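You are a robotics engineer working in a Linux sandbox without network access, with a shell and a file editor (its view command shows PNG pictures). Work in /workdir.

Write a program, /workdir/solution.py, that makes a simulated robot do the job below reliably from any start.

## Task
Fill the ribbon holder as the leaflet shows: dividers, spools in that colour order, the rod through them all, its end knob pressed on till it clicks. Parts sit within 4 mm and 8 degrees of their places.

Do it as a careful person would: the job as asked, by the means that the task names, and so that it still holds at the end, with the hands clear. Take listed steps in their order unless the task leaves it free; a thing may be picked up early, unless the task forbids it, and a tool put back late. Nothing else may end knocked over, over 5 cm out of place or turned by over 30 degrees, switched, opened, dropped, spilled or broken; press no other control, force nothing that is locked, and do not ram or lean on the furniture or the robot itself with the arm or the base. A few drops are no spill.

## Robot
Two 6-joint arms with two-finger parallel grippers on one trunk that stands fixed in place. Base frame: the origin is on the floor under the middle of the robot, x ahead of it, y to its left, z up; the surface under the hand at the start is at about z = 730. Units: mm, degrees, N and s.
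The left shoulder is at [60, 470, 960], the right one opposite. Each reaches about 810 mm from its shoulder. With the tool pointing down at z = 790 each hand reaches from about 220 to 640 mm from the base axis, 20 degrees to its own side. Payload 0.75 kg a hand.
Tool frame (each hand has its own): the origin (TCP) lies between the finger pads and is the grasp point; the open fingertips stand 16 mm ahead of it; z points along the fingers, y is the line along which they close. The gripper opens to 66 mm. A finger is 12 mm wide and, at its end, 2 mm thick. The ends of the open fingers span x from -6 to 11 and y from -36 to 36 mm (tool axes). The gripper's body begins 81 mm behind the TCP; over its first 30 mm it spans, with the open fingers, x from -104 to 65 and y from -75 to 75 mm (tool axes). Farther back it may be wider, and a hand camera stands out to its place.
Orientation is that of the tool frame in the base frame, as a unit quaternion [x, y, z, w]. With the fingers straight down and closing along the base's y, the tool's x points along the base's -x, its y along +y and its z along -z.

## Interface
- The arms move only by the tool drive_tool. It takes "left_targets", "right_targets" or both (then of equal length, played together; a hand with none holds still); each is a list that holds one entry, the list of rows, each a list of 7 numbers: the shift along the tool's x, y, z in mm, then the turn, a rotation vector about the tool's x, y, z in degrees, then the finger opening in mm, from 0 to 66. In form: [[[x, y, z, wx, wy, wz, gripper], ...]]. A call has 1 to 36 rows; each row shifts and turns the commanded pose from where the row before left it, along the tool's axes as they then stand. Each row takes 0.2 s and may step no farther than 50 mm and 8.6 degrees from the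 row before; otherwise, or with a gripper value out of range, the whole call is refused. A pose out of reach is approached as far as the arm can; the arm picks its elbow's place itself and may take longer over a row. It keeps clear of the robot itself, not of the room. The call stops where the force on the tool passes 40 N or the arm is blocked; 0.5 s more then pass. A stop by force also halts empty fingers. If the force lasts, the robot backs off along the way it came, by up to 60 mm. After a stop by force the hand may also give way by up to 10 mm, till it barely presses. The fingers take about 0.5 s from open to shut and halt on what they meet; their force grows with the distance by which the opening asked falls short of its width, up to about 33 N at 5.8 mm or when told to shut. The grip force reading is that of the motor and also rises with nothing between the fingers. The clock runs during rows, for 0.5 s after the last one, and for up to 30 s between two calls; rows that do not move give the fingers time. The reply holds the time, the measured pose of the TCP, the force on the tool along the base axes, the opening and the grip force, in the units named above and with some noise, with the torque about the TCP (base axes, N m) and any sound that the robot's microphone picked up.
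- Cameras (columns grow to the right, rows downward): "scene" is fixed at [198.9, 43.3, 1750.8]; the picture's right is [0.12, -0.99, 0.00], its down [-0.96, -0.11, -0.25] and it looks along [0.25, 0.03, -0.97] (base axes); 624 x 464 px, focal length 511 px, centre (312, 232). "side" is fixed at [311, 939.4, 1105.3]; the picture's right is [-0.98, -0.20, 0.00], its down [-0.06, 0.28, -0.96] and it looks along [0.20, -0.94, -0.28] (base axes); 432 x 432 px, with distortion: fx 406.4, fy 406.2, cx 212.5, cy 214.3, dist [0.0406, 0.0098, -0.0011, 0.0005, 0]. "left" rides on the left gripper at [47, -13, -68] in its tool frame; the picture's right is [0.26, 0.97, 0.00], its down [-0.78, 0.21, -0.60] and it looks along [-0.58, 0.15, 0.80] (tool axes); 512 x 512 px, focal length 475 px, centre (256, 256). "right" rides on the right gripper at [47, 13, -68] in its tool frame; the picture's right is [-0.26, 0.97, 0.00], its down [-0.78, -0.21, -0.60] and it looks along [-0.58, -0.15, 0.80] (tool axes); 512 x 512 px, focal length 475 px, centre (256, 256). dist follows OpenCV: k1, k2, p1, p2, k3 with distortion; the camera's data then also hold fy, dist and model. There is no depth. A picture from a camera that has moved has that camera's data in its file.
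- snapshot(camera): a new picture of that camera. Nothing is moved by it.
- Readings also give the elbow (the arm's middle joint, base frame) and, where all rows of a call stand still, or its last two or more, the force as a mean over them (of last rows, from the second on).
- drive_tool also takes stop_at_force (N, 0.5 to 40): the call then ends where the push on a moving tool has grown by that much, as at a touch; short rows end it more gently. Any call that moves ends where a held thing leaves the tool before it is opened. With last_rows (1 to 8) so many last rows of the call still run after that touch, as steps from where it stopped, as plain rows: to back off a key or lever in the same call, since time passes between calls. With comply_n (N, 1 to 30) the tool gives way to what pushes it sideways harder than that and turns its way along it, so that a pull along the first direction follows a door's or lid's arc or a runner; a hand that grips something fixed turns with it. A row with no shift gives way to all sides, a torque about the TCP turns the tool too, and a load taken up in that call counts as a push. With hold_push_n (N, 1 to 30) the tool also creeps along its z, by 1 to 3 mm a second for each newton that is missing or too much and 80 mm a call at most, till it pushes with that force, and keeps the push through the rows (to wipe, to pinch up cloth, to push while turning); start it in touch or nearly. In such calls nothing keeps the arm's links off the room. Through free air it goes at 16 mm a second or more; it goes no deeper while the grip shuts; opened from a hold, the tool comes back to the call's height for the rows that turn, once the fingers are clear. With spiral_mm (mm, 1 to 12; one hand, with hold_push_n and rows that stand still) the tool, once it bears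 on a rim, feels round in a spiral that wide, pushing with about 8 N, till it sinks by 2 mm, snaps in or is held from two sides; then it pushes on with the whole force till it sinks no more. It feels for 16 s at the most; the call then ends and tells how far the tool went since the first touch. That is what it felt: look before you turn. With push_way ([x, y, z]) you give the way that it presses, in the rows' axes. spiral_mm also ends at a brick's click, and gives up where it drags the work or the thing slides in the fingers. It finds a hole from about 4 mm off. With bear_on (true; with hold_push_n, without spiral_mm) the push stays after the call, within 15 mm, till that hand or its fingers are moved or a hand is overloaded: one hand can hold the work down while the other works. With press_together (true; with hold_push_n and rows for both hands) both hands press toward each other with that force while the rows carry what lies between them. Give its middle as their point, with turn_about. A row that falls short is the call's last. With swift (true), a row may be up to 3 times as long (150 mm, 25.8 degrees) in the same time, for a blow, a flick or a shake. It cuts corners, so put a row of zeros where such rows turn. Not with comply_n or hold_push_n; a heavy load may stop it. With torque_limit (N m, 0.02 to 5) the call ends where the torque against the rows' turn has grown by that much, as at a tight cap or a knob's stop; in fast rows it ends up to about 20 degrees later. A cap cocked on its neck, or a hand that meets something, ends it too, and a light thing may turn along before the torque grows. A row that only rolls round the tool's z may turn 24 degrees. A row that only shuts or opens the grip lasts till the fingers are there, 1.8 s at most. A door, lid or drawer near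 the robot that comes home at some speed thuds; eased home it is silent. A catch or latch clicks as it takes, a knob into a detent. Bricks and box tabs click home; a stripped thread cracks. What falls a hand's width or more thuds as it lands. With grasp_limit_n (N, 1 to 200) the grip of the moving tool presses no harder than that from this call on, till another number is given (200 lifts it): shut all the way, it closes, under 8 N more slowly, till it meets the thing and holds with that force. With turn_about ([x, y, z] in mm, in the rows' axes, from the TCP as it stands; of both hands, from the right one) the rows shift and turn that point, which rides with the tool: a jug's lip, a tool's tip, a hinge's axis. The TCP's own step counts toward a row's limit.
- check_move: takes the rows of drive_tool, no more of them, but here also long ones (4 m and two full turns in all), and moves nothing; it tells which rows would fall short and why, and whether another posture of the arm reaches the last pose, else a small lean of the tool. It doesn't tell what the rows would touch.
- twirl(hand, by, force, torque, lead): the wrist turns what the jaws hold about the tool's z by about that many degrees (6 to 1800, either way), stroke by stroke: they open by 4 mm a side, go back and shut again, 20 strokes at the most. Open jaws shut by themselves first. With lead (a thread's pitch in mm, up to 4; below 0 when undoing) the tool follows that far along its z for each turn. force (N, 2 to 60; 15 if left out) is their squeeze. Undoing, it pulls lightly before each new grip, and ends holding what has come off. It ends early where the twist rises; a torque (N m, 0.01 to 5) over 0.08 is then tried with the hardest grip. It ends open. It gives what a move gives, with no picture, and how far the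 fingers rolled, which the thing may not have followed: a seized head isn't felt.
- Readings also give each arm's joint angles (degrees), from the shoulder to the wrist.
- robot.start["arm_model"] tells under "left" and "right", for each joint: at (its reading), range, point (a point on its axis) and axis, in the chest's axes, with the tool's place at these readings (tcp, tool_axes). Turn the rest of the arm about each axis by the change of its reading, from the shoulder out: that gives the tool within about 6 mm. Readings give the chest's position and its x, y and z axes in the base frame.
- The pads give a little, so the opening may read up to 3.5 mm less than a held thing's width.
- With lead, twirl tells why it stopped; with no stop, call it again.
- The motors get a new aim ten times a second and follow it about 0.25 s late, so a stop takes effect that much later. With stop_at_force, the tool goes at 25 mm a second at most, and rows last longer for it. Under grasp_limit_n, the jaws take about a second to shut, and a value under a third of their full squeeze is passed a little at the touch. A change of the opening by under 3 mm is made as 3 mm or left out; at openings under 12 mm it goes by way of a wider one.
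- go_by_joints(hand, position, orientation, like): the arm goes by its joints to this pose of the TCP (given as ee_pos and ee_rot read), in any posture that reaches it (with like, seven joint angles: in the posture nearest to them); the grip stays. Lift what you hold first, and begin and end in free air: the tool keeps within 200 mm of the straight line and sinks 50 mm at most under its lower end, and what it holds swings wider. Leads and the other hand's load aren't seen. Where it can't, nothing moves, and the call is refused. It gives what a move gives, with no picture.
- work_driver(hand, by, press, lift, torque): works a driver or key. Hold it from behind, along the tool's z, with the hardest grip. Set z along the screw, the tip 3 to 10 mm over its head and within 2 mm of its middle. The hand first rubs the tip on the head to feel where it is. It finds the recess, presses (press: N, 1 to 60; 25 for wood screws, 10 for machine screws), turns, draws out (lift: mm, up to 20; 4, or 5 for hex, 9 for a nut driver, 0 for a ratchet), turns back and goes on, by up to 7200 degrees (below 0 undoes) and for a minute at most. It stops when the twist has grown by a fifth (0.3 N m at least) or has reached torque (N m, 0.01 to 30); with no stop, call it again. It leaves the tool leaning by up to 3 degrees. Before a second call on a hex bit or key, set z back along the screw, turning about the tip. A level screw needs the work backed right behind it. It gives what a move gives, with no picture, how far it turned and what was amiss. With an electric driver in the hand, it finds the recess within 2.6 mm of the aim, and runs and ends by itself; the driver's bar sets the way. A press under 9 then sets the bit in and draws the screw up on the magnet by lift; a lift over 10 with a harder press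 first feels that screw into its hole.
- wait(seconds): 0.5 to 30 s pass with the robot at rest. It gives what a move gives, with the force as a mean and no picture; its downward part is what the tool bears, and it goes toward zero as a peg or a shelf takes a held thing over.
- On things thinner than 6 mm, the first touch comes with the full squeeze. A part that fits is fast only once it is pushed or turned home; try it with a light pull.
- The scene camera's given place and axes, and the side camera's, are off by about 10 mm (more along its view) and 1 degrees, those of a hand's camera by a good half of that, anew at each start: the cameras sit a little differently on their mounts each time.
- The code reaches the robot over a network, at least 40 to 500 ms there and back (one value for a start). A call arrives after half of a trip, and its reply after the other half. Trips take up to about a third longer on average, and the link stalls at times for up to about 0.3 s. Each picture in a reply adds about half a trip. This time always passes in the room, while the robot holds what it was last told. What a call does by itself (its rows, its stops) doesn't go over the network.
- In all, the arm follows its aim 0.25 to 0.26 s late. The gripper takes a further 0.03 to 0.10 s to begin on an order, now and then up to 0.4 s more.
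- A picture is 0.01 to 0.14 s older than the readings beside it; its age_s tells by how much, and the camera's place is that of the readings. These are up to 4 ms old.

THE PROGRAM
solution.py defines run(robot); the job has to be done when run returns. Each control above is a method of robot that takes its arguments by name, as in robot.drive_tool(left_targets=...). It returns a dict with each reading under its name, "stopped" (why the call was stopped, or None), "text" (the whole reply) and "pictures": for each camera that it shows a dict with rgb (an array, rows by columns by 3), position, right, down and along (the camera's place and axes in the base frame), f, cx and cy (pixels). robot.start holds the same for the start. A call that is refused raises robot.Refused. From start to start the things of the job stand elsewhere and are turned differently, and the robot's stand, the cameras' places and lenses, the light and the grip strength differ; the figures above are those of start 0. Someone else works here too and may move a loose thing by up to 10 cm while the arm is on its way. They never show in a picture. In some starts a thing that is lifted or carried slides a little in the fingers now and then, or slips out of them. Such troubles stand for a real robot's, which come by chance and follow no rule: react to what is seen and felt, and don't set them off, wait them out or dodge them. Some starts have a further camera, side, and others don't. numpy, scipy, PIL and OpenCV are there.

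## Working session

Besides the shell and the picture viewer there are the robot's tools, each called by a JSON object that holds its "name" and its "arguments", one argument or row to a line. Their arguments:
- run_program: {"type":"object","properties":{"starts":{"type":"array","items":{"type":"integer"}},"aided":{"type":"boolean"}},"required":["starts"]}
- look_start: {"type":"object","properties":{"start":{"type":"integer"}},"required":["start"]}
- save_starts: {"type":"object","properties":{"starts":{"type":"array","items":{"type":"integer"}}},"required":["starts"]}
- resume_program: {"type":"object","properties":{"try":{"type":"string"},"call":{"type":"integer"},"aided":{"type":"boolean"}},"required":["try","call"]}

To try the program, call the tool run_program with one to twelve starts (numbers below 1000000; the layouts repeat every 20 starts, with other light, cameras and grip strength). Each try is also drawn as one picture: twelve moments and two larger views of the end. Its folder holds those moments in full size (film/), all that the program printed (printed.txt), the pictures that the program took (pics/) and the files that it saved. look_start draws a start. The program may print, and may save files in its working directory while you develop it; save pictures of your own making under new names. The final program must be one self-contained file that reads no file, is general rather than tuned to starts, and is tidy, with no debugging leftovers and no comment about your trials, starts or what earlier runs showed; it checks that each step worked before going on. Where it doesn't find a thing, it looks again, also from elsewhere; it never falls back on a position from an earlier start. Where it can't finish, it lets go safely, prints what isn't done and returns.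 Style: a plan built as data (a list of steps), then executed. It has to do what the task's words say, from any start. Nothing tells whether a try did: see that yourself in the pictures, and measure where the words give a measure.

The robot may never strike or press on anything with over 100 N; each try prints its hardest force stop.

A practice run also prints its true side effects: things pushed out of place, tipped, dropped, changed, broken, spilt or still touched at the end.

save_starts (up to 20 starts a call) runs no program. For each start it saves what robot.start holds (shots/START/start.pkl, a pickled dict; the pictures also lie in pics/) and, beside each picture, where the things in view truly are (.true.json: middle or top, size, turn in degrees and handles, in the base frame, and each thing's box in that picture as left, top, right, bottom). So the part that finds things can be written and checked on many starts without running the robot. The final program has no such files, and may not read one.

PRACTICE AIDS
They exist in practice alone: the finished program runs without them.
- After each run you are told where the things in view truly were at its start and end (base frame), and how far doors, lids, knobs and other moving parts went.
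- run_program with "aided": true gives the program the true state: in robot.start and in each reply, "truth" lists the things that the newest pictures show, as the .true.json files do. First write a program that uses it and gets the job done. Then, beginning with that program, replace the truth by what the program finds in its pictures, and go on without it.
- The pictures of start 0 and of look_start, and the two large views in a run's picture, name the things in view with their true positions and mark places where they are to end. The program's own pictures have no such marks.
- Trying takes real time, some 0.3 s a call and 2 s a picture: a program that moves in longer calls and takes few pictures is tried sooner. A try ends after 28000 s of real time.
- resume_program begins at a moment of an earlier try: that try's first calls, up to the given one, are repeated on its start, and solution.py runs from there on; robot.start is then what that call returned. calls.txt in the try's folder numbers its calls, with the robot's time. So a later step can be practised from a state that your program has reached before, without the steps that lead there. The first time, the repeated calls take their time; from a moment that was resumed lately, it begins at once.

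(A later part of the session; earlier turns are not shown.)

```bash
cd /workdir && cat src/3_arm.py src/4_bench.py
```

```text
# ------------------------------------------------------------------ arms

DOWN = turn(y=180)
TRAVEL_HEIGHT = 140
FAST = 36  # mm a row
EASY_ELBOW, USABLE_ELBOW = 50, 37
TRUNK_FRONT, TRUNK_TOP = 180, 945  # the robot's body with its margin, in the base frame


def solve(forward, pose, joints):
    """Joint angles near the given ones at which forward() gives the pose, and the miss that is left."""
    for _ in range(40):
        reached, slopes = forward(joints)[:2]
        miss = twist(pose, reached)
        if abs(miss).max() < 0.002:
            break
        step = np.linalg.solve(slopes.T @ slopes + 1e-4 * np.eye(6), slopes.T @ miss)
        joints = joints + step * min(1, 20 / abs(step).max())
    return joints, abs(miss).max()


def lever(offset):
    """Takes a twist about a point to the same twist about a point at this offset from it."""
    matrix = np.eye(6)
    matrix[:3, 3:] = np.radians(np.cross(np.eye(3), offset)).T
    return matrix


class Chain:
    """An arm's kinematics as the robot reads them, in the base frame."""

    REAL = [0, 1, 3, 4, 5, 6]

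    def __init__(self, start, side):
        model = start["arm_model"][side]
        chest = frame(np.array(start["chest axes"]).T, start["chest position"])
        self.home, self.limits, points, axes = (np.array(model[key])[self.REAL]
                                                for key in ("at", "range", "point", "axis"))
        self.points, self.axes = carry(chest, points), unit(axes @ chest[:3, :3].T)
        self.tool = chest @ frame(np.array(model["tool_axes"]).T, model["tcp"])

    def forward(self, joints):
        """The tool's pose, and its twist for a degree of each joint."""
        pose, axes, points = np.eye(4), [], []
        for axis, point, angle in zip(self.axes, self.points, joints - self.home):
            axes.append(pose[:3, :3] @ axis)
            points.append(carry(pose, point))
            pose = pose @ shift(*point) @ turn(*axis * angle) @ shift(*-point)
        pose = pose @ self.tool
        return pose, np.c_[np.radians(np.cross(axes, pose[:3, 3] - points)), axes].T


class Arm:
    """Moves one hand in the bench frame.

    How far the tool truly lies from its readings is learnt on the way, by a Kalman filter
    that the hand camera feeds.
    """

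    # Errors of the readings: joint zeros, joint sag, the bench's place, and a rest that is local.
    DOUBT = np.r_[0.6, 0.6, 0.8, 2.2, 2.2, 3.2, 0.01, 0.06, 0.1, 0.3, 0.4, 0.01,
                  18, 18, 5, 0.3, 0.3, 1.1, 1.2, 1.2, 1.2, 0.4, 0.4, 0.4]
    LOCAL = slice(18, 24)
    JITTER = np.r_[0.3, 0.3, 0.3, 0.15, 0.15, 0.15]
    STRAIGHT_ELBOW = 22
    STIFFNESS = np.r_[1.2, 3.0, 4.4, 1.3, 1.6, 1.4]  # N m a degree

    def __init__(self, robot, side):
        self.robot, self.side = robot, side
        self.chain = Chain(robot.start, side)
        self.joints = self.chain.home
        self.aim = self.take(robot.start)
        self.opening = 66.0
        self.command = self.joints
        self.read_mount = self.mount = inv(self.aim) @ Picture(robot.start["pictures"][side]).given
        self.base = np.eye(4)
        self.errors, self.covariance = np.zeros(len(self.DOUBT)), np.diag(self.DOUBT ** 2)
        self.looked_from = self.aim
        self.held, self.width, self.hold, self.grasped = None, 0, np.eye(4), np.eye(4)

    # What the arm knows about itself.

    def take(self, reply):
        """Take in a reply's readings."""
        self.reply = reply
        self.gap = reply[self.side + "_opening"]
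        self.force = np.array(reply[self.side + "_ft_force"])
        pose = frame(Rotation.from_quat(reply[self.side + "_ee_rot"]).as_matrix(), reply[self.side + "_ee_pos"])
        self.joints = solve(self.chain.forward, pose, np.array(reply[self.side + "_joint angles"])[Chain.REAL])[0]
        return pose

    def forward(self, joints):
        """The tool's true pose at these readings, and its twists for the joints and for the errors."""
        load = self.chain.forward(joints)[1][2]
        pose, slopes = self.chain.forward(joints + self.errors[:6] + self.errors[6:12] * load)
        base = nudge(self.base, self.errors[12:18], np.zeros(3))
        pose, slopes = base @ pose, np.kron(np.eye(2), base[:3, :3]) @ slopes
        return (nudge(pose, self.errors[self.LOCAL]), slopes,
                np.c_[slopes, slopes * load, lever(pose[:3, 3]), np.eye(6)])

    @property
    def tool(self):
        return self.forward(self.joints)[0]

    @property
    def shoulder(self):
        return carry(self.base, self.chain.points[1])

    def pinches(self, width):
        return width - min(4, width * 0.6) < self.gap < width + 2

    def joints_for(self, pose, seed=None):
        """Joint angles that reach a pose, or None."""
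        joints, miss = solve(self.forward, pose, self.chain.home if seed is None else seed)
        if seed is None:
            joints = (joints + 180) % 360 - 180
        within = (joints > self.chain.limits[:, 0] + 3).all() and (joints < self.chain.limits[:, 1] - 3).all()
        return joints if miss < 0.01 and within and joints[2] > self.STRAIGHT_ELBOW else None

    def comfort(self, pose):
        """How far elbow and wrist are from straight, at a pose and on the way down to it; 0 if it can't be had."""
        low = self.joints_for(pose)
        high = None if low is None else self.joints_for(shift(z=max(TRAVEL_HEIGHT - pose[2, 3], 0)) @ pose, low)
        if high is None or abs(low[5]) > 160:
            return 0
        x, _, z = carry(self.chain.forward(low)[0], hand_points(66)).T
        return 0 if ((x < TRUNK_FRONT) & (z < TRUNK_TOP)).any() else min(low[2], high[2], 2.5 * low[4], 2.5 * high[4])

    def picture(self):
        """A new picture from the hand camera; the doubt about the tool grows with the way since the last."""
        picture = Picture(self.robot.snapshot(camera=self.side)["pictures"][self.side])
        read = picture.given @ inv(self.read_mount)
        self.joints = solve(self.chain.forward, read, self.joints)[0]
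        keep = np.ones(len(self.errors))
        keep[self.LOCAL] = np.exp(-norm(twist(read, self.looked_from) * [1, 1, 1, 4, 4, 4]) / 200)
        self.errors = self.errors * keep
        self.covariance = self.covariance * np.outer(keep, keep) + np.diag((1 - keep ** 2) * self.DOUBT ** 2)
        self.covariance[self.LOCAL, self.LOCAL] += np.diag(self.JITTER ** 2)
        self.looked_from = read
        return picture

    def calibrate(self):
        """Find how the camera sits on the hand, from the fingers in its picture."""
        spread = np.kron(np.eye(2), self.read_mount[:3, :3]) * [4, 4, 8, 0.55, 0.55, 0.55]
        for opening in (66, 50, 35):
            self.grip(opening)
            picture = self.picture()
            fingers = Thing("fingers", fingers_shape(self.gap), np.eye(4), (0, 0.1, 0, 0, 0, 0))
            fit = max((Fit(picture, self.read_mount, [fingers], spread) for _ in range(6)), key=lambda fit: fit.support)
            say('calibrate', self.side, opening, len(fit.points), '%.2f' % fit.support, fit.errors)  #dev
            if fit.support > 0.85:
                self.mount, self.opening = fit.camera, 66
                return
        raise Trouble(f"the {self.side} camera does not make out its fingers")

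    def fit(self, picture, things, widen=1.0):
        pose, _, slopes = self.forward(self.joints)
        spread = widen * np.linalg.cholesky(slopes @ self.covariance @ slopes.T)
        return Fit(picture, pose @ self.mount, things, spread, pose[:3, 3])

    def learn(self, fit):
        """Correct the model of the readings by a fit of the hand camera's picture."""
        slopes = self.forward(self.joints)[2]
        before = slopes @ self.covariance @ slopes.T
        gain = self.covariance @ slopes.T @ inv(before)
        left = fit.spreads[0] @ fit.camera_error()[1]
        self.covariance = self.covariance - gain @ (before - left @ left.T) @ gain.T
        for _ in range(3):
            self.errors = self.errors + gain @ twist(fit.camera @ inv(self.mount), self.tool)

    # Moves.

    def rows(self, commands):
        """The rows that take the robot's aim through these joint commands."""
        rows = []
        for joints in commands:
            start, way = self.aim, twist(self.chain.forward(joints)[0], self.aim)
            count = int(max(norm(way[:3]) / 49, norm(way[3:]) / 8.4)) + 1
            for k in range(1, count + 1):
                row = twist(inv(self.aim) @ nudge(start, way * k / count), np.eye(4)).round(2)
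                rows.append([*row.tolist(), float(self.opening)])
                self.aim = self.aim @ nudge(np.eye(4), row)
        self.command = commands[-1]
        return rows

    def drive(self, commands):
        """Send joint commands; returns why the robot stopped, if it did."""
        rows = self.rows(commands)
        for first in range(0, len(rows), 36):
            reply = self.robot.drive_tool(**{self.side + "_targets": [rows[first:first + 36]]})
            self.take(reply)
            if reply["stopped"]:
                self.settle()
                break
        if self.held and not self.pinches(self.width):
            lost, self.held = self.held, None
            lost.pose = self.tool @ self.hold
            lost.lose()
            raise Trouble(f"the {lost.name} slipped out of the fingers")
        return reply["stopped"]

    def settle(self):
        """Command the arm to stay where it is. Rows are relative, so this also fixes where they start from."""
        self.command = self.joints + self.lead(self.joints, 0)
        self.aim = self.chain.forward(self.command)[0]
        try:
            self.take(self.robot.go_by_joints(
                hand=self.side, position=self.aim[:3, 3].tolist(), like=np.insert(self.command, 2, 0).tolist(),
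                orientation=Rotation.from_matrix(self.aim[:3, :3]).as_quat().tolist()))
        except self.robot.Refused:
            pass

    def lead(self, joints, ways):
        """How far the command must lie beyond joints that sag and that slide these ways against friction."""
        load = -self.chain.forward(joints)[1][2]
        sag = np.r_[0, 0.194 * load[1] - 0.11 * load[2], 0.09 * load[2], 0.12 * load[3], 0, 0]
        return ways * np.r_[0.15, 0.07 + 0.085 * load[1], 0.34, 0.09, 0.12, 0.08] - sag

    def pressing(self, pose, force):
        """The joint command with which the tool, held at a pose, presses with this force."""
        joints = solve(self.forward, pose, self.joints)[0]
        torques = np.degrees(force @ self.forward(joints)[1][:3]) / 1000
        return joints + self.lead(joints, 0) + torques / self.STIFFNESS

    def path(self, legs, ease=True):
        """Joint angles, row by row, along straight legs given as (pose, mm a row); None if out of reach."""
        poses = [self.tool] + [pose for pose, _ in legs]
        ways = [twist(end, start) for start, end in zip(poses, poses[1:])]
        lengths = [max(norm(way[:3]), 5 * norm(way[3:]), 0.01) for way in ways]
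        path, done = [self.joints], 0
        for start, way, length, (_, pace) in zip(poses, ways, lengths, legs):
            share = 0
            while share < 1:
                step = min(pace, 3 + 1.5 * done, 0.5 + 0.45 * (sum(lengths) - done) if ease else pace)
                step = min(step, (1 - share) * length + 1e-6)
                share, done = share + step / length, done + step
                path.append(self.joints_for(nudge(start, way * share), path[-1]))
                if path[-1] is None:
                    return None

    def follow(self, path, free=True):
        """Drive along a joint path, leading each joint by as much as it will trail."""
        if path is None:
            raise Trouble(f"the {self.side} hand does not reach that far")
        ways, commands = np.zeros(6), []
        for before, joints in zip(path, path[1:]):
            ways = np.clip(ways + (joints - before) / 0.08, -1, 1)
            commands.append(joints + self.lead(joints, ways))
        stopped = self.drive(commands)
        if free and stopped:
            raise Trouble(f"the {self.side} arm was stopped: {stopped}")

    def move(self, *legs, ease=True, free=True):
        self.follow(self.path(legs, ease), free)

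    def travel(self, pose, ease=True):
        """Go to a pose over the top of everything on the bench: straight if that can be, else by the joints."""
        here = self.tool
        height = max(TRAVEL_HEIGHT, min(here[2, 3], pose[2, 3]))
        stations = [shift(z=height - end[2, 3]) @ end for end in (here, pose) if end[2, 3] < height - 12]
        path = self.path([(station, FAST) for station in (*stations, pose)], ease)
        if path is None or norm(twist(pose, here)[3:]) > 50:
            self.follow(self.swing(pose))
            path = self.path([(pose, FAST)], ease)
        self.follow(path)

    def swing(self, pose):
        """A joint path that rises and then swings to high above a pose, or None."""
        for height in range(TRAVEL_HEIGHT + 30, TRAVEL_HEIGHT - 21, -10):
            start, end = (shift(z=max(height - end[2, 3], 0)) @ end for end in (self.tool, pose))
            rise, joints = self.path([(start, FAST)], False), self.joints_for(end)
            if rise is not None and joints is not None:
                angles = np.linspace(0, np.pi, int(abs(joints - rise[-1]).max() / 4) + 3)[1:, None]
                return np.vstack([rise, rise[-1] + (1 - np.cos(angles)) / 2 * (joints - rise[-1])])
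        return None

    def grip(self, *openings):
        """Stop pressing on anything, then move the fingers through these openings."""
        self.drive([self.joints + self.lead(self.joints, 0)])
        for opening in openings:
            self.opening = min(opening, 66)
            self.drive([self.command])


# ------------------------------------------------------------------ the bench

BOARD_HEIGHT, BOARD_THICKNESS = 739, 9
COLOUR_ORDER = ("red", "orange", "yellow", "green", "purple")  # from left to right, as on the leaflet
WOOD = np.array([210, 175, 125.0])
# Hue, its leeway, and the ranges of saturation and brightness, once the board is balanced to WOOD.
COLOURS = {
    "red": (355, 11, 0.45, 1, 0.25, 1), "orange": (19, 6, 0.6, 1, 0.52, 1), "yellow": (46, 6, 0.58, 1, 0.45, 1),
    "green": (92, 20, 0.3, 1, 0.2, 1), "purple": (272, 25, 0.22, 1, 0.18, 1), "teal": (187, 18, 0.22, 1, 0.2, 1),
    "brown": (20, 10, 0.2, 0.75, 0.1, 0.58), "black": (0, 180, 0, 0.25, 0, 0.33),
}
# The poses in which each kind of part can rest on the board's origin, the usual one first.
RESTS = {
    DIVIDER: [np.eye(4), shift(0, 20, 2) @ turn(x=90)],
    SPOOL: [shift(z=SPOOL_RADIUS), shift(z=SPOOL_HALF) @ turn(x=90)],
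    ROD: [shift(0, 73, 11) @ turn(x=2.8)],
    KNOB: [np.eye(4), shift(-9, 0, KNOB_RADIUS) @ turn(y=90), shift(z=KNOB_HEIGHT) @ turn(y=180)],
}
TILTS = {
    DIVIDER: [*(turn(x=tilt) for tilt in (30, 60, 110)), *(turn(y=tilt) @ turn(x=90) for tilt in (22, -22))],
< truncated lines 307-339 >
        found.append((likeness[row, column], shift(*spots[row + margin, column + margin]) @ turn(z=angle)))
    return max(found, key=lambda entry: entry[0])[1]


def off_board(points):
    """How far points lie outside the board's outline."""
    return np.maximum(abs(points[..., 0] - np.mean(BOARD_X)) - np.ptp(BOARD_X) / 2, abs(points[..., 1]) - BOARD_Y[1])


def blobs(picture, colour, height, beyond=0):
    """Patches of a colour on the board or so far beyond it, the largest first, each as points at this height."""
    pixels = np.stack(np.meshgrid(*map(np.arange, picture.size)), -1)
    spots = picture.on_level(pixels, height)
    outside, clear = off_board(spots), picture.covered == 0
    board = picture.rgb[(outside < 0) & clear]
    if len(board) < 2000:
        return []
    wood = np.median(board[board[:, 0] >= np.percentile(board[:, 0], 30)], axis=0)
    hue, saturation, value = cv2.split(cv2.cvtColor(np.float32(picture.rgb * WOOD / wood / 255), cv2.COLOR_RGB2HSV))
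    centre, leeway, pale, rich, dark, bright = COLOURS[colour]
    mask = (abs((hue - centre + 180) % 360 - 180) <= leeway) & (saturation >= pale) & (saturation <= rich)
    mask &= (value >= dark) & (np.minimum(value, 1) <= bright) & clear & (outside < beyond)
    count, labels = cv2.connectedComponents(cv2.dilate(np.uint8(mask), np.ones((3, 3), np.uint8)))
    area = (norm(spots - picture.camera[:3, 3], axis=-1) / picture.focal[0]) ** 2 * mask
    sizes = np.bincount(labels.ravel(), area.ravel(), count)
    return [spots[(labels == k) & mask] for k in np.argsort(-sizes) if sizes[k] > 40]


def ground(points):
    """The height of the board or, beside it, of the table."""
    return -BOARD_THICKNESS * (off_board(points) > 0)


def sunk(shape, pose, things):
    """The share of a shape's skin that lies in the ground or in other things."""
    points = carry(pose, shape.skin)
    inside = [thing.shape.depths(carry(inv(thing.pose), points)) > 1 for thing in things]
    return np.any([points[:, 2] < ground(points), *inside], axis=0).mean()


def identify(part, picture, point, screens):
    """How a part lies near a point: the best of fits that start from its rests and from tilted poses."""
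    patches = [patch.mean(0) for patch in blobs(picture, part.colour, point[2], 150)]
    pixel = picture.project(next((patch for patch in patches if norm(patch - point) < 40), point))
    step = 15 if part.shape is ROD else 30
    level = [(rest, ground(point), (4, 4, 0, 0, 0, step / 2)) for rest in RESTS[part.shape]]
    raised = [(rest, 10, (5, 5, 7, 12, 12, step / 2)) for rest in RESTS[part.shape] + TILTS[part.shape]]
    guesses = [Thing(part.name, part.shape, part.last_pose, 3 * LEANING_DOUBT)] if part.last_pose is not None else []
    for (rest, height, doubt), angle in itertools.product(level + raised, range(0, 360, step)):
        pose = turn(z=angle) @ rest
        mark = carry(pose, part.mark)
        place = picture.on_level(pixel, mark[2] + height)
        guesses.append(Thing(part.name, part.shape, shift(*place - mark) @ pose, doubt, shift(*place)))
    camera = picture.camera

    def refit(guess):
        return Fit(picture, camera, [guess], np.r_[1.5 * camera[:3, 2], 0, 0, 0][:, None], screens=screens).things[0]

    def merit(thing):
        raised, lowered = (sunk(thing.shape, shift(z=z) @ thing.pose, screens) for z in (3.5, -5))
        thing.support *= raised < 0.03 and lowered > raised
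        return thing.seen * (thing.support - 0.5) * (0.8 if thing.doubt[2] else 1)

    best = sorted(map(refit, guesses), key=merit)[-8:]
    return max((refit(thing.copy(doubt=LEANING_DOUBT if thing.doubt[2] else LEVEL_DOUBT)) for thing in best), key=merit)


class Bench:
    """Both arms, and what is known about the things on the board."""

    def __init__(self, robot):
        self.robot = robot
        self.left, self.right = self.arms = Arm(robot, "left"), Arm(robot, "right")
        self.board = Thing("board", BOARD, np.eye(4))
        self.holder = Thing("holder", HOLDER, shift(z=MAT_TOP), (1, 1, 0, 0, 0, 0.7))
        self.dividers = [Part(f"divider {k + 1}", DIVIDER, "brown", (1, 0.7, 0, 0, 0, 1)) for k in range(4)]
        self.spools = {colour: Part(f"{colour} spool", SPOOL, colour) for colour in COLOUR_ORDER}
        self.rod = Part("rod", ROD, "black", (0.7, 2, 0.3, 0.2, 0, 0.5))
        self.knob = Part("knob", KNOB, "teal")
        self.parts = [*self.dividers, *self.spools.values(), self.rod, self.knob]
        self.overhead = None
        self.slants = itertools.cycle((0, 50, -50))

    def loose(self):
        """The parts that are neither in the holder nor in a hand."""
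        return [part for part in self.parts if not part.rides_on and all(arm.held is not part for arm in self.arms)]

    def lying(self):
        """The things whose place is known and that no hand holds."""
        held = [arm.held for arm in self.arms]
        return [self.board, self.holder] + [part for part in self.parts if part.pose is not None and part not in held]

    def park(self, arm):
        """Take a hand to its own side, out of the other's way and out of the scene camera's view."""
        rest = arm.base @ shift(270, 500 if arm is self.left else -500, BOARD_HEIGHT + 240) @ DOWN
        if norm(rest[:3, 3] - arm.tool[:3, 3]) > 50:
            arm.travel(rest, ease=False)
            arm.settle()
        if not arm.held:
            arm.opening = 66

    def make_way(self, arm):
        self.park(self.right if arm is self.left else self.left)

    # With the scene camera.

    def scene_picture(self):
        for arm in self.arms:
            self.park(arm)
        picture = Picture(self.robot.snapshot(camera="scene")["pictures"]["scene"])
        if self.overhead is not None:
            picture.camera = self.overhead
        return picture

    def find_board(self):
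        picture = self.scene_picture()
        mat = find_mat(picture)
        things = [self.board, self.holder.copy(doubt=(4, 4, 0, 0, 0, 4))]
        fit = max((Fit(picture, inv(mat @ turn(z=angle)) @ picture.given, things,
                       np.diag([5, 5, 15, 1, 1, 2.5]), np.zeros(3)) for angle in (0, 180)), key=lambda f: f.matches)
        if fit.support < 0.6:
            raise Trouble("the work board was not found")
        picture.camera = self.overhead = fit.camera
        self.holder.pose = fit.things[1].pose
        pixels = picture.project([(0, 0, 0), (0, 300, 0), (0, -300, 0)])
        picture.camera = picture.given
        middle, left, right = picture.on_level(pixels, BOARD_HEIGHT)
        for arm in self.arms:
            arm.base = inv(shift(*middle) @ turn(z=np.degrees(np.arctan2(*(left - right)[:2] * [-1, 1]))))
        picture.camera = self.overhead
        for divider, y in zip(self.dividers, RACK_SLOTS):
            divider.pose = shift(RACK_X, y)
        self.rod.pose = shift(STAND_X, STAND_Y + 75, STAND_HEIGHT)
        for part, height in [*((spool, 40) for spool in self.spools.values()), (self.knob, 14)]:
            for patch in blobs(picture, part.colour, height)[:1]:
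                part.pose = shift(*patch.mean(0)[:2]) @ RESTS[part.shape][0]
        fit = Fit(picture, self.overhead, [thing.copy(doubt=thing.doubt * [3, 3, 0, 0, 0, 1]) for thing in self.lying()])
        for thing, fitted in zip(self.lying(), fit.things):
            thing.pose = fitted.pose

    def find_holder(self, picture):
        """Follow the holder, and what is in it, if it has been moved."""
        things = [self.holder] + [part for part in self.lying() if part.rides_on]
        screens = [thing for thing in self.lying() if thing not in things]

        def fit_from(x, y, doubt):
            guesses = [thing.copy(shift(x, y) @ thing.pose, doubt if thing is self.holder else np.zeros(6))
                       for thing in things]
            return Fit(picture, self.overhead, guesses, screens=screens)

        fit = fit_from(0, 0, (3, 3, 0, 0, 0, 2))
        if fit.things[0].support < 0.75:
            fit = max([fit] + [fit_from(x, y, (18, 18, 0, 0, 0, 12)) for x, y in
                               itertools.product(range(-90, 91, 45), repeat=2)], key=lambda f: f.things[0].support)
        say('find_holder', P(fit.things[0].pose), fit.things[0].support)  #dev
        if fit.things[0].support < 0.55:
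            raise Trouble("the holder was not found")
        if norm(twist(fit.things[0].pose, self.holder.pose)) > 3:
            for thing, fitted in zip(things, fit.things):
                thing.pose = fitted.pose

    def survey(self):
        """Look from above whether the holder and the loose parts are where they were, and search for the rest."""
        picture = self.scene_picture()
        self.find_holder(picture)
        for part in self.loose():
            if part.pose is not None:
                mark = carry(part.pose, part.mark)
                if not any(norm(patch - mark, axis=1).min() < 20 for patch in blobs(picture, part.colour, mark[2], 150)):
                    part.lose()
        for part in self.loose():
            if part.pose is None:
                self.locate(part, picture)

    def cover_parts(self, picture):
        for part in self.lying()[2:]:
            picture.cover(carry(part.pose, part.shape.corners))

    def sightings(self, part, scene):
        """Where a part may be: at patches of its colour, where it was last, or at patches that the hands then see."""
        def patches(picture):
            self.cover_parts(picture)
            return [patch.mean(0) for patch in blobs(picture, part.colour, 15)[:2] + blobs(picture, part.colour, 15, 150)[:3]]

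        yield from patches(scene)
        if part.last_pose is not None:
            yield np.r_[carry(part.last_pose, part.mark)[:2], 15]
        for y, x in itertools.product((-260, -90, 90, 260), (-140, 40)):
            point = np.array([x, y, 0.0])
            picture = self.view(self.nearest(point), point, 280)
            yield from patches(picture)[:2] if picture else ()

    def locate(self, part, scene):
        """Look with a hand camera at each place where a part may be, till it is made out."""
        tried = []
        for point in self.sightings(part, scene):
            if any(norm(point - earlier) < 25 for earlier in tried):
                continue
            tried.append(point)
            for _ in range(2):
                picture = self.view(self.nearest(point), point, 230 if part.shape is ROD else 160, next(self.slants))
                if picture is None:
                    continue
                self.cover_parts(picture)
                found = identify(part, picture, point, self.lying())
                say('LOCATE', part.name, point, P(found.pose), found.seen, '%.2f' % found.support, found.doubt[2])  #dev
                if found.seen > 25 and found.support > 0.7:
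                    part.pose, part.doubt = found.pose, found.doubt
                    return

    # With the hand cameras.

    def vantage(self, arm, point, distance, slant=0):
        """A pose within reach from which the hand camera looks at a point, or None."""
        bearing = np.degrees(np.arctan2(*(point - arm.shoulder)[1::-1]))
        for extra, lean in itertools.product((0, 40, 80, 130), (0, 10, 20, -20)):
            pose = turn(z=bearing * 0.6 + slant) @ turn(y=-lean) @ DOWN
            camera = pose @ arm.mount
            pose = shift(*(point - camera[:3, 3] - (distance + extra) * camera[:3, 2])) @ pose
            if pose[2, 3] > HOLDER_TOP + 25 and arm.comfort(pose) > USABLE_ELBOW:
                return pose
        return None

    def nearest(self, point):
        """The hand that is best placed to look at a point."""
        return min(self.arms, key=lambda arm: norm(point - arm.shoulder) + 300 * bool(arm.held))

    def view(self, arm, point, distance, slant=0):
        """Go and look at a point; returns the picture, or None if the hand cannot get there."""
        pose = self.vantage(arm, point, distance, slant)
        if pose is None:
            return None
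        self.make_way(arm)
        arm.travel(pose)
        return self.look(arm)

    def look(self, arm, focus=(), doubt=None):
        """Take a picture with a hand camera and bring the arm and the things in view up to date."""
        picture = arm.picture()
        picture.cover_fingers(arm.mount, arm.gap)
        if arm.held:
            self.look_at_held(arm, picture)
            picture.cover(carry(arm.hold, arm.held.shape.corners))
        things = self.lying()
        guesses = [thing.copy(doubt=doubt if thing in focus else None) for thing in things]
        fit = arm.fit(picture, guesses)
        holder = fit.things[1]
        if fit.support < 0.6 or holder.seen > 30 and holder.support < 0.7:
            guesses[1].doubt = 4 * guesses[1].doubt
            wider = arm.fit(picture, guesses, 2.5 if fit.support < 0.6 else 1)
            fit = wider if wider.support > fit.support + 0.03 else fit
        trusted = fit.support > 0.55 and fit.matches > 25
        if trusted:
            arm.learn(fit)
        self.adopt(things, fit, trusted, focus)
        picture.camera = arm.tool @ arm.mount
        return picture

    def adopt(self, things, fit, trusted, focus):
        """Take over the poses of what was seen well. Parts in the holder only follow it, unless they are in focus."""
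        riders = {part: inv(self.holder.pose) @ part.pose for part in self.parts if part.rides_on}
        for thing, fitted in zip(things, fit.things):
            thing.seen, thing.support = fitted.seen, fitted.support * trusted
            if thing.seen > 15 and thing.support > 0.5 and (thing in focus or thing not in riders):
                thing.pose = fitted.pose
                riders.pop(thing, None)
        for part, place in riders.items():
            part.pose = self.holder.pose @ place

    def look_at_held(self, arm, picture):
        """Find the held part between the fingertips, where it can rock and slide a little or, in a slip, a lot."""
        part, back = arm.held, inv(arm.tool)
        screens = [thing.copy(back @ thing.pose) for thing in self.lying()]
        steady, slipped = (
            Fit(picture, arm.mount, [Thing(part.name, part.shape, arm.grasped, play, shift(z=13))], screens=screens).things[0]
            for play in ((0.6, 0.3, 0.6, 2, 1.5, 0.7), (4, 0.4, 4, 3, 8, 1.5)))
        if slipped.support > max(steady.support + 0.12, 0.6) and slipped.seen > 0.6 * steady.seen:
            steady, arm.grasped = slipped, slipped.pose
        part.seen, part.support = steady.seen, steady.support
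        if steady.support > 0.6:
            arm.hold = steady.pose

    def confirm(self, arm, thing, doubt=None):
        """Look, and make sure that this thing is where it is thought to be."""
        self.look(arm, [thing], doubt)
        if thing.seen < 15 or thing.support < 0.5:
            if thing is not self.holder:
                thing.lose()
            raise Trouble(f"the {thing.name} is not where it was expected")
```

```bash
cd /workdir && sed -n 18,58p src/4_bench.py; cat src/5_handling.py
```

```text
    KNOB: [np.eye(4), shift(-9, 0, KNOB_RADIUS) @ turn(y=90), shift(z=KNOB_HEIGHT) @ turn(y=180)],
}
TILTS = {
    DIVIDER: [*(turn(x=tilt) for tilt in (30, 60, 110)), *(turn(y=tilt) @ turn(x=90) for tilt in (22, -22))],
    SPOOL: [turn(x=tilt) @ shift(z=SPOOL_RADIUS) for tilt in (35, 65)],
    ROD: [turn(x=-6) @ shift(0, 73, 11)],
    KNOB: [],
}
LEVEL_DOUBT, LEANING_DOUBT = np.r_[1.5, 1.5, 0, 0, 0, 2], np.r_[1.5, 1.5, 1.5, 2, 2, 2]


class Part(Thing):
    """A loose thing. Its pose is None while its place is not known."""

    def __init__(self, name, shape, colour, doubt=LEVEL_DOUBT):
        super().__init__(name, shape, None, doubt)
        self.colour, self.last_pose = colour, None
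        self.mark = np.array([0, 9.0, 0]) if shape is ROD else shape.middle  # the middle of what is coloured

    def lose(self):
        self.pose, self.last_pose, self.rides_on = None, self.pose, None


def find_mat(picture):
    """The pose, in the base frame, of the dark mat that frames the holder."""
    step, margin = 4, 35
    spots = np.stack(np.meshgrid(np.arange(0, 900, step), np.arange(-700, 700, step), BOARD_HEIGHT,
                                 indexing="ij"), -1)[:, :, 0]
    top = cv2.remap(cv2.GaussianBlur(np.log(picture.light[..., 0] + 400), (0, 0), 1),
                    np.float32(picture.project(spots)), None, cv2.INTER_LINEAR, borderMode=cv2.BORDER_REPLICATE)
    patch = spots[:2 * margin + 1, :2 * margin + 1] - spots[margin, margin]
    found = []
    for angle in range(-90, 90, 4):
        x, y, _ = np.moveaxis(abs(carry(turn(z=-angle), patch)), -1, 0)
        dark = (x < MAT_X) & (y < MAT_Y) & ((x > 40) | (y > HOLDER_END + 4))
        likeness = cv2.matchTemplate(top, np.float32(~dark), cv2.TM_CCOEFF_NORMED)
        row, column = np.unravel_index(likeness.argmax(), likeness.shape)
        found.append((likeness[row, column], shift(*spots[row + margin, column + margin]) @ turn(z=angle)))
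    return max(found, key=lambda entry: entry[0])[1]



# ------------------------------------------------------------------ handling

class Grip:
    """The tool's pose in a part's frame, the width between the fingers, and how far they feel down before closing."""

    def __init__(self, tool, width, sink=0):
        self.tool, self.width, self.sink = tool, width, sink


def pinch(point, width, lean, beyond, sink=0):
    """The grip that closes along a pose's y axis, leans from its z axis and ends so far beyond its origin."""
    return Grip(point @ turn(y=-lean) @ DOWN @ shift(z=beyond - FINGER_END), width, sink)


def skim(point, width, lean, slant):
    """A grip on a flat divider's rim, with the fingertips on the ground at this slant from the vertical."""
    slant = np.radians(abs(slant))
    return pinch(point, width, lean, (1.7 - 5.05 * np.sin(slant)) / np.cos(slant), 3.5)


LEANS = (10, 15, 20, 25, 30, 35)
TIPPING = (50, -45, 45, 55, -40, -50, 60, 70, -70, 80, -80, 90)
# The grips with which parts are fitted, then those that serve only to move them or stand them up; the best first.
FITTING = {
    DIVIDER: [pinch(shift(-13, 0, 21), 4, lean, 0) for lean in LEANS],
    SPOOL: [pinch(shift(z=SPOOL_RADIUS - 9), 18, lean, 0) for lean in LEANS],
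    ROD: [pinch(shift(y=11) @ turn(z=-90), 22, lean, 8) for lean in (25, 30, 35)],
    KNOB: [pinch(shift(z=10.5), 22, -35, 6.5)],
}
MOVING = {
    DIVIDER: [*FITTING[DIVIDER], *(pinch(shift(z=26), 4, lean, 0) for lean in (0, -15, -30, 45)),
              *(skim(shift(z=20.4) @ turn(x=90), 41, lean, lean) for lean in (0, 15, -15, 30, -30)),
              *(skim(shift(z=17) @ turn(z=90), 62, lean, 90 - abs(lean)) for lean in (*TIPPING, 110, -110, 130, -130))],
    SPOOL: [*FITTING[SPOOL], *(pinch(turn(z=90), 53, lean, 5) for lean in (*TIPPING, 20, 0))],
    ROD: [*FITTING[ROD], *(pinch(shift(y=y) @ turn(z=spin), 9, 0, 5) for y in (-50, -90, -15) for spin in (90, -90))],
    KNOB: [pinch(shift(z=9.5), 22, lean, 5.5) for lean in (*LEANS, 0, *range(-10, -181, -10), *range(40, 180, 10))],
}
# The turns that leave a part looking the same.
LIKENESSES = {
    DIVIDER: [turn(z=flip) for flip in (0, 180)],
    SPOOL: [turn(y=spin) @ turn(z=flip) for spin in range(0, 360, 15) for flip in (0, 180)],
    ROD: [turn(y=spin) for spin in range(0, 360, 20)],
    KNOB: [turn(z=spin) for spin in range(0, 360, 20)],
}

Hold = namedtuple("Hold", "arm grip pose opening ease merit")
NO_HOLD = Hold(None, None, None, 0, 0, -np.inf)


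def retreat(tool):
    """The steepest way up that stays between the fingers."""
    return unit((0, 0, 1) - tool[2, 1] * tool[:3, 1])


def leg(one, other, arms, grips, elbow):
    """The best pair of holds, with one hand and grip, at two places; None if there is none."""
    for grip in grips:
        pairs = [(one(arm, grip), other(arm, grip)) for arm in arms
                 if one(arm, grip).ease > elbow and other(arm, grip).ease > elbow]
        if pairs:
            return max(pairs, key=lambda pair: pair[0].merit + pair[1].merit)
    return None


class Handler(Bench):
    """Takes parts from where they lie to where they are needed."""

    def __init__(self, robot):
        super().__init__(robot)
        self.misses = deque(maxlen=3)  # tool poses at which a grasp has just failed

    def free(self, points, margins, but):
        """Whether these points keep clear of what stands on the board."""
        return not any(thing.shape.meets(carry(inv(thing.pose), points), margins)
                       for thing in self.lying() if thing is not but)

    def room(self, part, tool, width):
        """The opening with which the hand fits round a part, at this pose and on its way there; 0 if none."""
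        if tool[2, 2] > -0.45 or abs(tool[2, 1]) > 0.8 or any(abs(twist(tool, miss)).max() < 4 for miss in self.misses):
            return 0
        fitting = 0
        for play, margin in ((0, 0), (6, 0.5), (12, 1.5), (28, 2)):
            opening = min(width + play, 66)
            hand = hand_points(opening)
            points, margins = carry(tool, hand), 0.07 * (FINGER_END - hand[:, 2])
            above = points[:, 2] + BOARD_THICKNESS * (off_board(points) > margins) > margins - 0.5
            if not (above.all() and all(self.free(points + back * retreat(tool), margin + margins, part) for back in (0, 20))):
                break
            fitting = opening if play else 0
        return fitting

    def place(self, part, pose):
        """A function that gives the best hold, for a hand and a grip, on a part that lies at this pose."""
        @functools.cache
        def best_hold(arm, grip):
            holds = [NO_HOLD]
            for likeness in LIKENESSES[part.shape]:
                tool = pose @ likeness @ grip.tool
                opening = self.room(part, tool, grip.width)
                ease = min(arm.comfort(tool), 70 if opening >= grip.width + 12 else EASY_ELBOW) if opening else 0
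                if ease > USABLE_ELBOW:
                    merit = ease + opening - 0.2 * norm(twist(tool, DOWN)[3:]) + 40 * -tool[2, 2] - 40 * abs(tool[2, 1])
                    holds.append(Hold(arm, grip, pose @ likeness, opening, ease, merit))
            return max(holds, key=lambda hold: hold.merit)
        return best_hold

    def spots(self, part):
        """Free places on the board where a part can rest, those that lie best for both hands first."""
        middle = carry(self.left.base, (300, 0, 0))[1]
        corners = part.shape.corners
        bulk = np.array(list(itertools.product(*(np.linspace(low, high, int((high - low) / 12) + 2)
                                                 for low, high in zip(corners.min(0), corners.max(0))))))
        choices = itertools.product((-178, -110, -40, 95), range(-300, 301, 25), range(-180, 180, 30),
                                    range(len(RESTS[part.shape])))
        for x, y, angle, rest in sorted(choices, key=lambda c: c[0] + abs(c[1] - middle) + 1.5 * abs(c[2]) + 150 * c[3]):
            pose = shift(x, y) @ turn(z=angle) @ RESTS[part.shape][rest]
            points = carry(pose, bulk)
            beside_mat = (abs(points[:, :2]) > (MAT_X + 3, MAT_Y + 3)).any(1)
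            if beside_mat.all() and off_board(points).max() < -5 and self.free(points, np.full(len(bulk), 12), part):
                yield self.place(part, pose)

    def route(self, part, goal, arms):
        """The first leg of a part's way to its goal: the hold to take, if any, and that at a spot on the way."""
        @functools.cache
        def end(arm, grip):
            ease = min(arm.comfort(goal @ grip.tool), 70)
            return Hold(arm, grip, goal, 0, ease, ease)

        def last_leg(place, elbow):
            return leg(end, place, arms, FITTING[part.shape], elbow)

        def relay(one, other, elbow=USABLE_ELBOW):
            return leg(one, other, self.arms, MOVING[part.shape], elbow)

        start = self.place(part, part.pose)
        direct = last_leg(start, EASY_ELBOW) or last_leg(start, USABLE_ELBOW)
        if direct:
            return direct[1], None
        spots = list(itertools.islice(self.spots(part), 200))
        for first, last, count in ((EASY_ELBOW, EASY_ELBOW, 20), (EASY_ELBOW, USABLE_ELBOW, 20),
                                   (USABLE_ELBOW, USABLE_ELBOW, len(spots))):
            for spot in spots[:count]:
                if relay(start, spot, first) and last_leg(spot, last):
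                    return relay(start, spot, first)
        lasts = list(itertools.islice((spot for spot in spots if last_leg(spot, USABLE_ELBOW)), 12))
        for elbow, spot in itertools.product((EASY_ELBOW, USABLE_ELBOW), spots):
            if relay(start, spot, elbow) and any(relay(spot, last, elbow) for last in lasts):
                return relay(start, spot, elbow)
        return None, None

    def drag(self, part):
        """With the shut fingertips on its top, draw a part to a place nearby where a hand can take it."""
        column = carry(part.pose, part.shape.middle) + np.outer(np.arange(60), (0, 0, 1))
        top = shift(*column[part.shape.depths(carry(inv(part.pose), column)) > -0.5].max(0))
        tools = [pinch(top @ turn(z=spin), 0, lean, -np.radians(5 * lean)).tool
                 for lean in (0, 20, 40) for spin in range(0, 360, 45)]
        points = carry(part.pose, part.shape.points[::4]) + (0, 0, 2)
        for length, angle in itertools.product((30, 55, 80), np.radians(range(0, 360, 30))):
            step = length * np.array([np.cos(angle), np.sin(angle), 0])
            if (points + step)[:, 0].min() < BOARD_X[0] - 10 or off_board(top[:3, 3] + step) > -15 or not all(
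                    self.free(points + share * step, np.full(len(points), margin), part) for share, margin in ((0.4, 0), (1, 8))):
                continue
            place = self.place(part, shift(*step) @ part.pose)
            if all(place(arm, grip).ease < EASY_ELBOW for arm in self.arms for grip in MOVING[part.shape]):
                continue
            for tool, arm in itertools.product(tools, self.arms):
                if all(self.room(part, end, 0) and arm.comfort(end) > USABLE_ELBOW for end in (tool, shift(*step) @ tool)):
                    say('DRAG', part.name, arm.side, step, twist(tool, DOWN))  #dev
                    self.make_way(arm)
                    arm.opening = 66
                    arm.travel(shift(z=25) @ tool)
                    self.look(arm)
                    arm.grip(0)
                    arm.move((shift(z=-5) @ tool, 5), (shift(*step - (0, 0, 5)) @ tool, 8), free=False)
                    say('  dragged', twist(arm.tool, shift(*step) @ tool), arm.force)  #dev
                    arm.move((shift(z=30) @ arm.tool, 7))
                    part.pose = shift(*step) @ part.pose
                    part.lose()
                    return self.survey()
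        raise Trouble(f"the {part.name} lies so that no hand can take it")

    def fetch(self, part, goal, arms):
        """Get a part into one of these hands, ready to be fitted, handing it over by way of the board if need be."""
        for _ in range(6):
            if part.pose is None:
                raise Trouble(f"the {part.name} was not found")
            hold, spot = self.route(part, goal, arms)
            if hold is None:
                self.misses.clear()
                self.drag(part)
                continue
            say('route', part.name, hold.arm.side, 'width', hold.grip.width, 'open', hold.opening, 'ease %.0f' % hold.ease, 'tool', twist(hold.pose @ hold.grip.tool, DOWN), 'grip', twist(hold.grip.tool, DOWN), 'spot', None if spot is None else (P(spot.pose), round(spot.ease)))  #dev
            self.pick(part, hold)
            if spot is None:
                return hold.arm
            self.set_down(spot)
        raise Trouble(f"the {part.name} did not get within reach")

    def pick(self, part, hold):
        arm = hold.arm
        self.make_way(arm)
        self.grasp(part, hold, 40 * retreat(hold.pose @ hold.grip.tool))
        part.rides_on = None
        start, way = arm.tool, retreat(arm.tool)
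        arm.move((shift(*20 * way) @ start, 7), ease=False, free=False)
        say('  lifted %.1f' % ((arm.tool - start)[:3, 3] @ way))  #dev
        if (arm.tool - start)[:3, 3] @ way < 8:
            arm.move((start, 7), free=False)
            self.release(arm, hold.opening)
            self.misses.append(start)
            part.lose()
            raise Trouble(f"the {part.name} is caught on something")
        arm.move((shift(*60 * way) @ start, FAST), ease=False)

    def grasp(self, part, hold, approach):
        """Close a hand on a part, coming from this offset and looking on the way."""
        arm, grip, part.pose = hold.arm, hold.grip, hold.pose
        arm.opening = hold.opening
        arm.settle()
        arm.travel(shift(*approach) @ part.pose @ grip.tool)
        self.confirm(arm, part, 2 * part.doubt)
        for share in (0.3, 0) if hold.opening < grip.width + 20 else (0,):
            for _ in range(4):
                target = shift(*share * approach) @ part.pose @ grip.tool
                arm.move((target, 12 if hold.opening >= grip.width + 20 else 4), free=False)
                self.confirm(arm, part)
                miss = twist(inv(shift(*share * approach) @ part.pose @ grip.tool) @ arm.tool, np.eye(4))
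                say('  miss', miss)  #dev
                if (abs(miss[:3]) < (2, 1.2, 2)).all():
                    break
        tool = arm.tool  #dev
        if norm(miss[:3]) < 5:
            if grip.sink:
                arm.move((shift(z=-grip.sink) @ target, 2), free=False)
                say('  sunk', twist(arm.tool, tool), arm.force)  #dev
            arm.grip(0)
        say('  gap', arm.gap, arm.reply[arm.side + '_grip_force'], twist(inv(tool) @ arm.tool, np.eye(4)))  #dev
        if not arm.pinches(grip.width):
            self.misses.append(part.pose @ grip.tool)
            part.lose()
            arm.grip(hold.opening)
            raise Trouble(f"the {part.name} was not gripped")
        slide = twist(inv(arm.tool) @ part.pose @ grip.tool, np.eye(4)) * [1, 0, 1, 0, 1, 0]
        arm.held, arm.width = part, grip.width
        arm.hold = arm.grasped = nudge(np.eye(4), slide) @ inv(grip.tool)

    def lower(self, arm, pose, depth):
        """Let the held part down to so far below a pose, in steps that cannot press hard; returns the height left."""
        height = (arm.tool @ arm.hold - pose)[2, 3]
        while height > -depth + 1:
            target = max(height - 4.5, -depth) if height < 8 else 2
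            arm.move((shift(z=target) @ pose @ inv(arm.hold), 4), free=False)
            before, height = height, (arm.tool @ arm.hold - pose)[2, 3]
            say('  lower %.1f' % target, twist(arm.tool @ arm.hold, pose), arm.force)  #dev
            if before - height < 0.5 * (before - target):
                break
        return height

    def strip(self, arm):
        """Slide the loosened fingers a little way down a standing part, so that it cannot cling to a pad."""
        start = arm.tool
        for depth in (5, 9, 13, 16, 19):
            arm.move((shift(z=-depth) @ start, 3), free=False)
            say('  strip', depth, twist(arm.tool, start), arm.force)  #dev
            if start[2, 3] - arm.tool[2, 3] > 2.5:
                break

    def release(self, arm, opening, strip=False):
        """Ease the grip and let the part come to rest between the pads, then open and draw the hand back."""
        part, arm.held = arm.held, None
        part.pose = arm.tool @ arm.hold
        arm.grip(arm.width - 0.6, *[arm.width + 2.8] * (opening > arm.width + 6))
        if strip:
            self.strip(arm)
        arm.grip(opening)
        away = unit(retreat(arm.tool) - arm.tool[:3, 2])
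        arm.move((shift(*22 * away) @ arm.tool, 7), (shift(*40 * away) @ arm.tool, FAST), ease=False)

    def set_down(self, spot):
        arm, part = spot.arm, spot.arm.held
        arm.travel(shift(z=10) @ spot.pose @ inv(arm.hold))
        self.look(arm)
        self.lower(arm, spot.pose, 6)
        self.release(arm, spot.opening, strip=spot.grip.width < 6)
        part.pose, part.doubt = nudge(spot.pose, twist(part.pose, spot.pose) * [1, 1, 0, 0, 0, 1]), LEVEL_DOUBT
        before = part.pose  #dev
        self.confirm(arm, part, 2 * part.doubt)
        say('  stands', twist(part.pose, before))  #dev

    def empty_hands(self):
        """Set down what the hands hold, on any spots that they reach."""
        for arm in (arm for arm in self.arms if arm.held):
            grip = Grip(inv(arm.hold), arm.width)
            spot = next((spot(arm, grip) for spot in self.spots(arm.held) if spot(arm, grip).ease), None)
            if spot is None:
                raise Trouble(f"there is no room to put the {arm.held.name} down")
            self.make_way(arm)
            self.set_down(spot)
```

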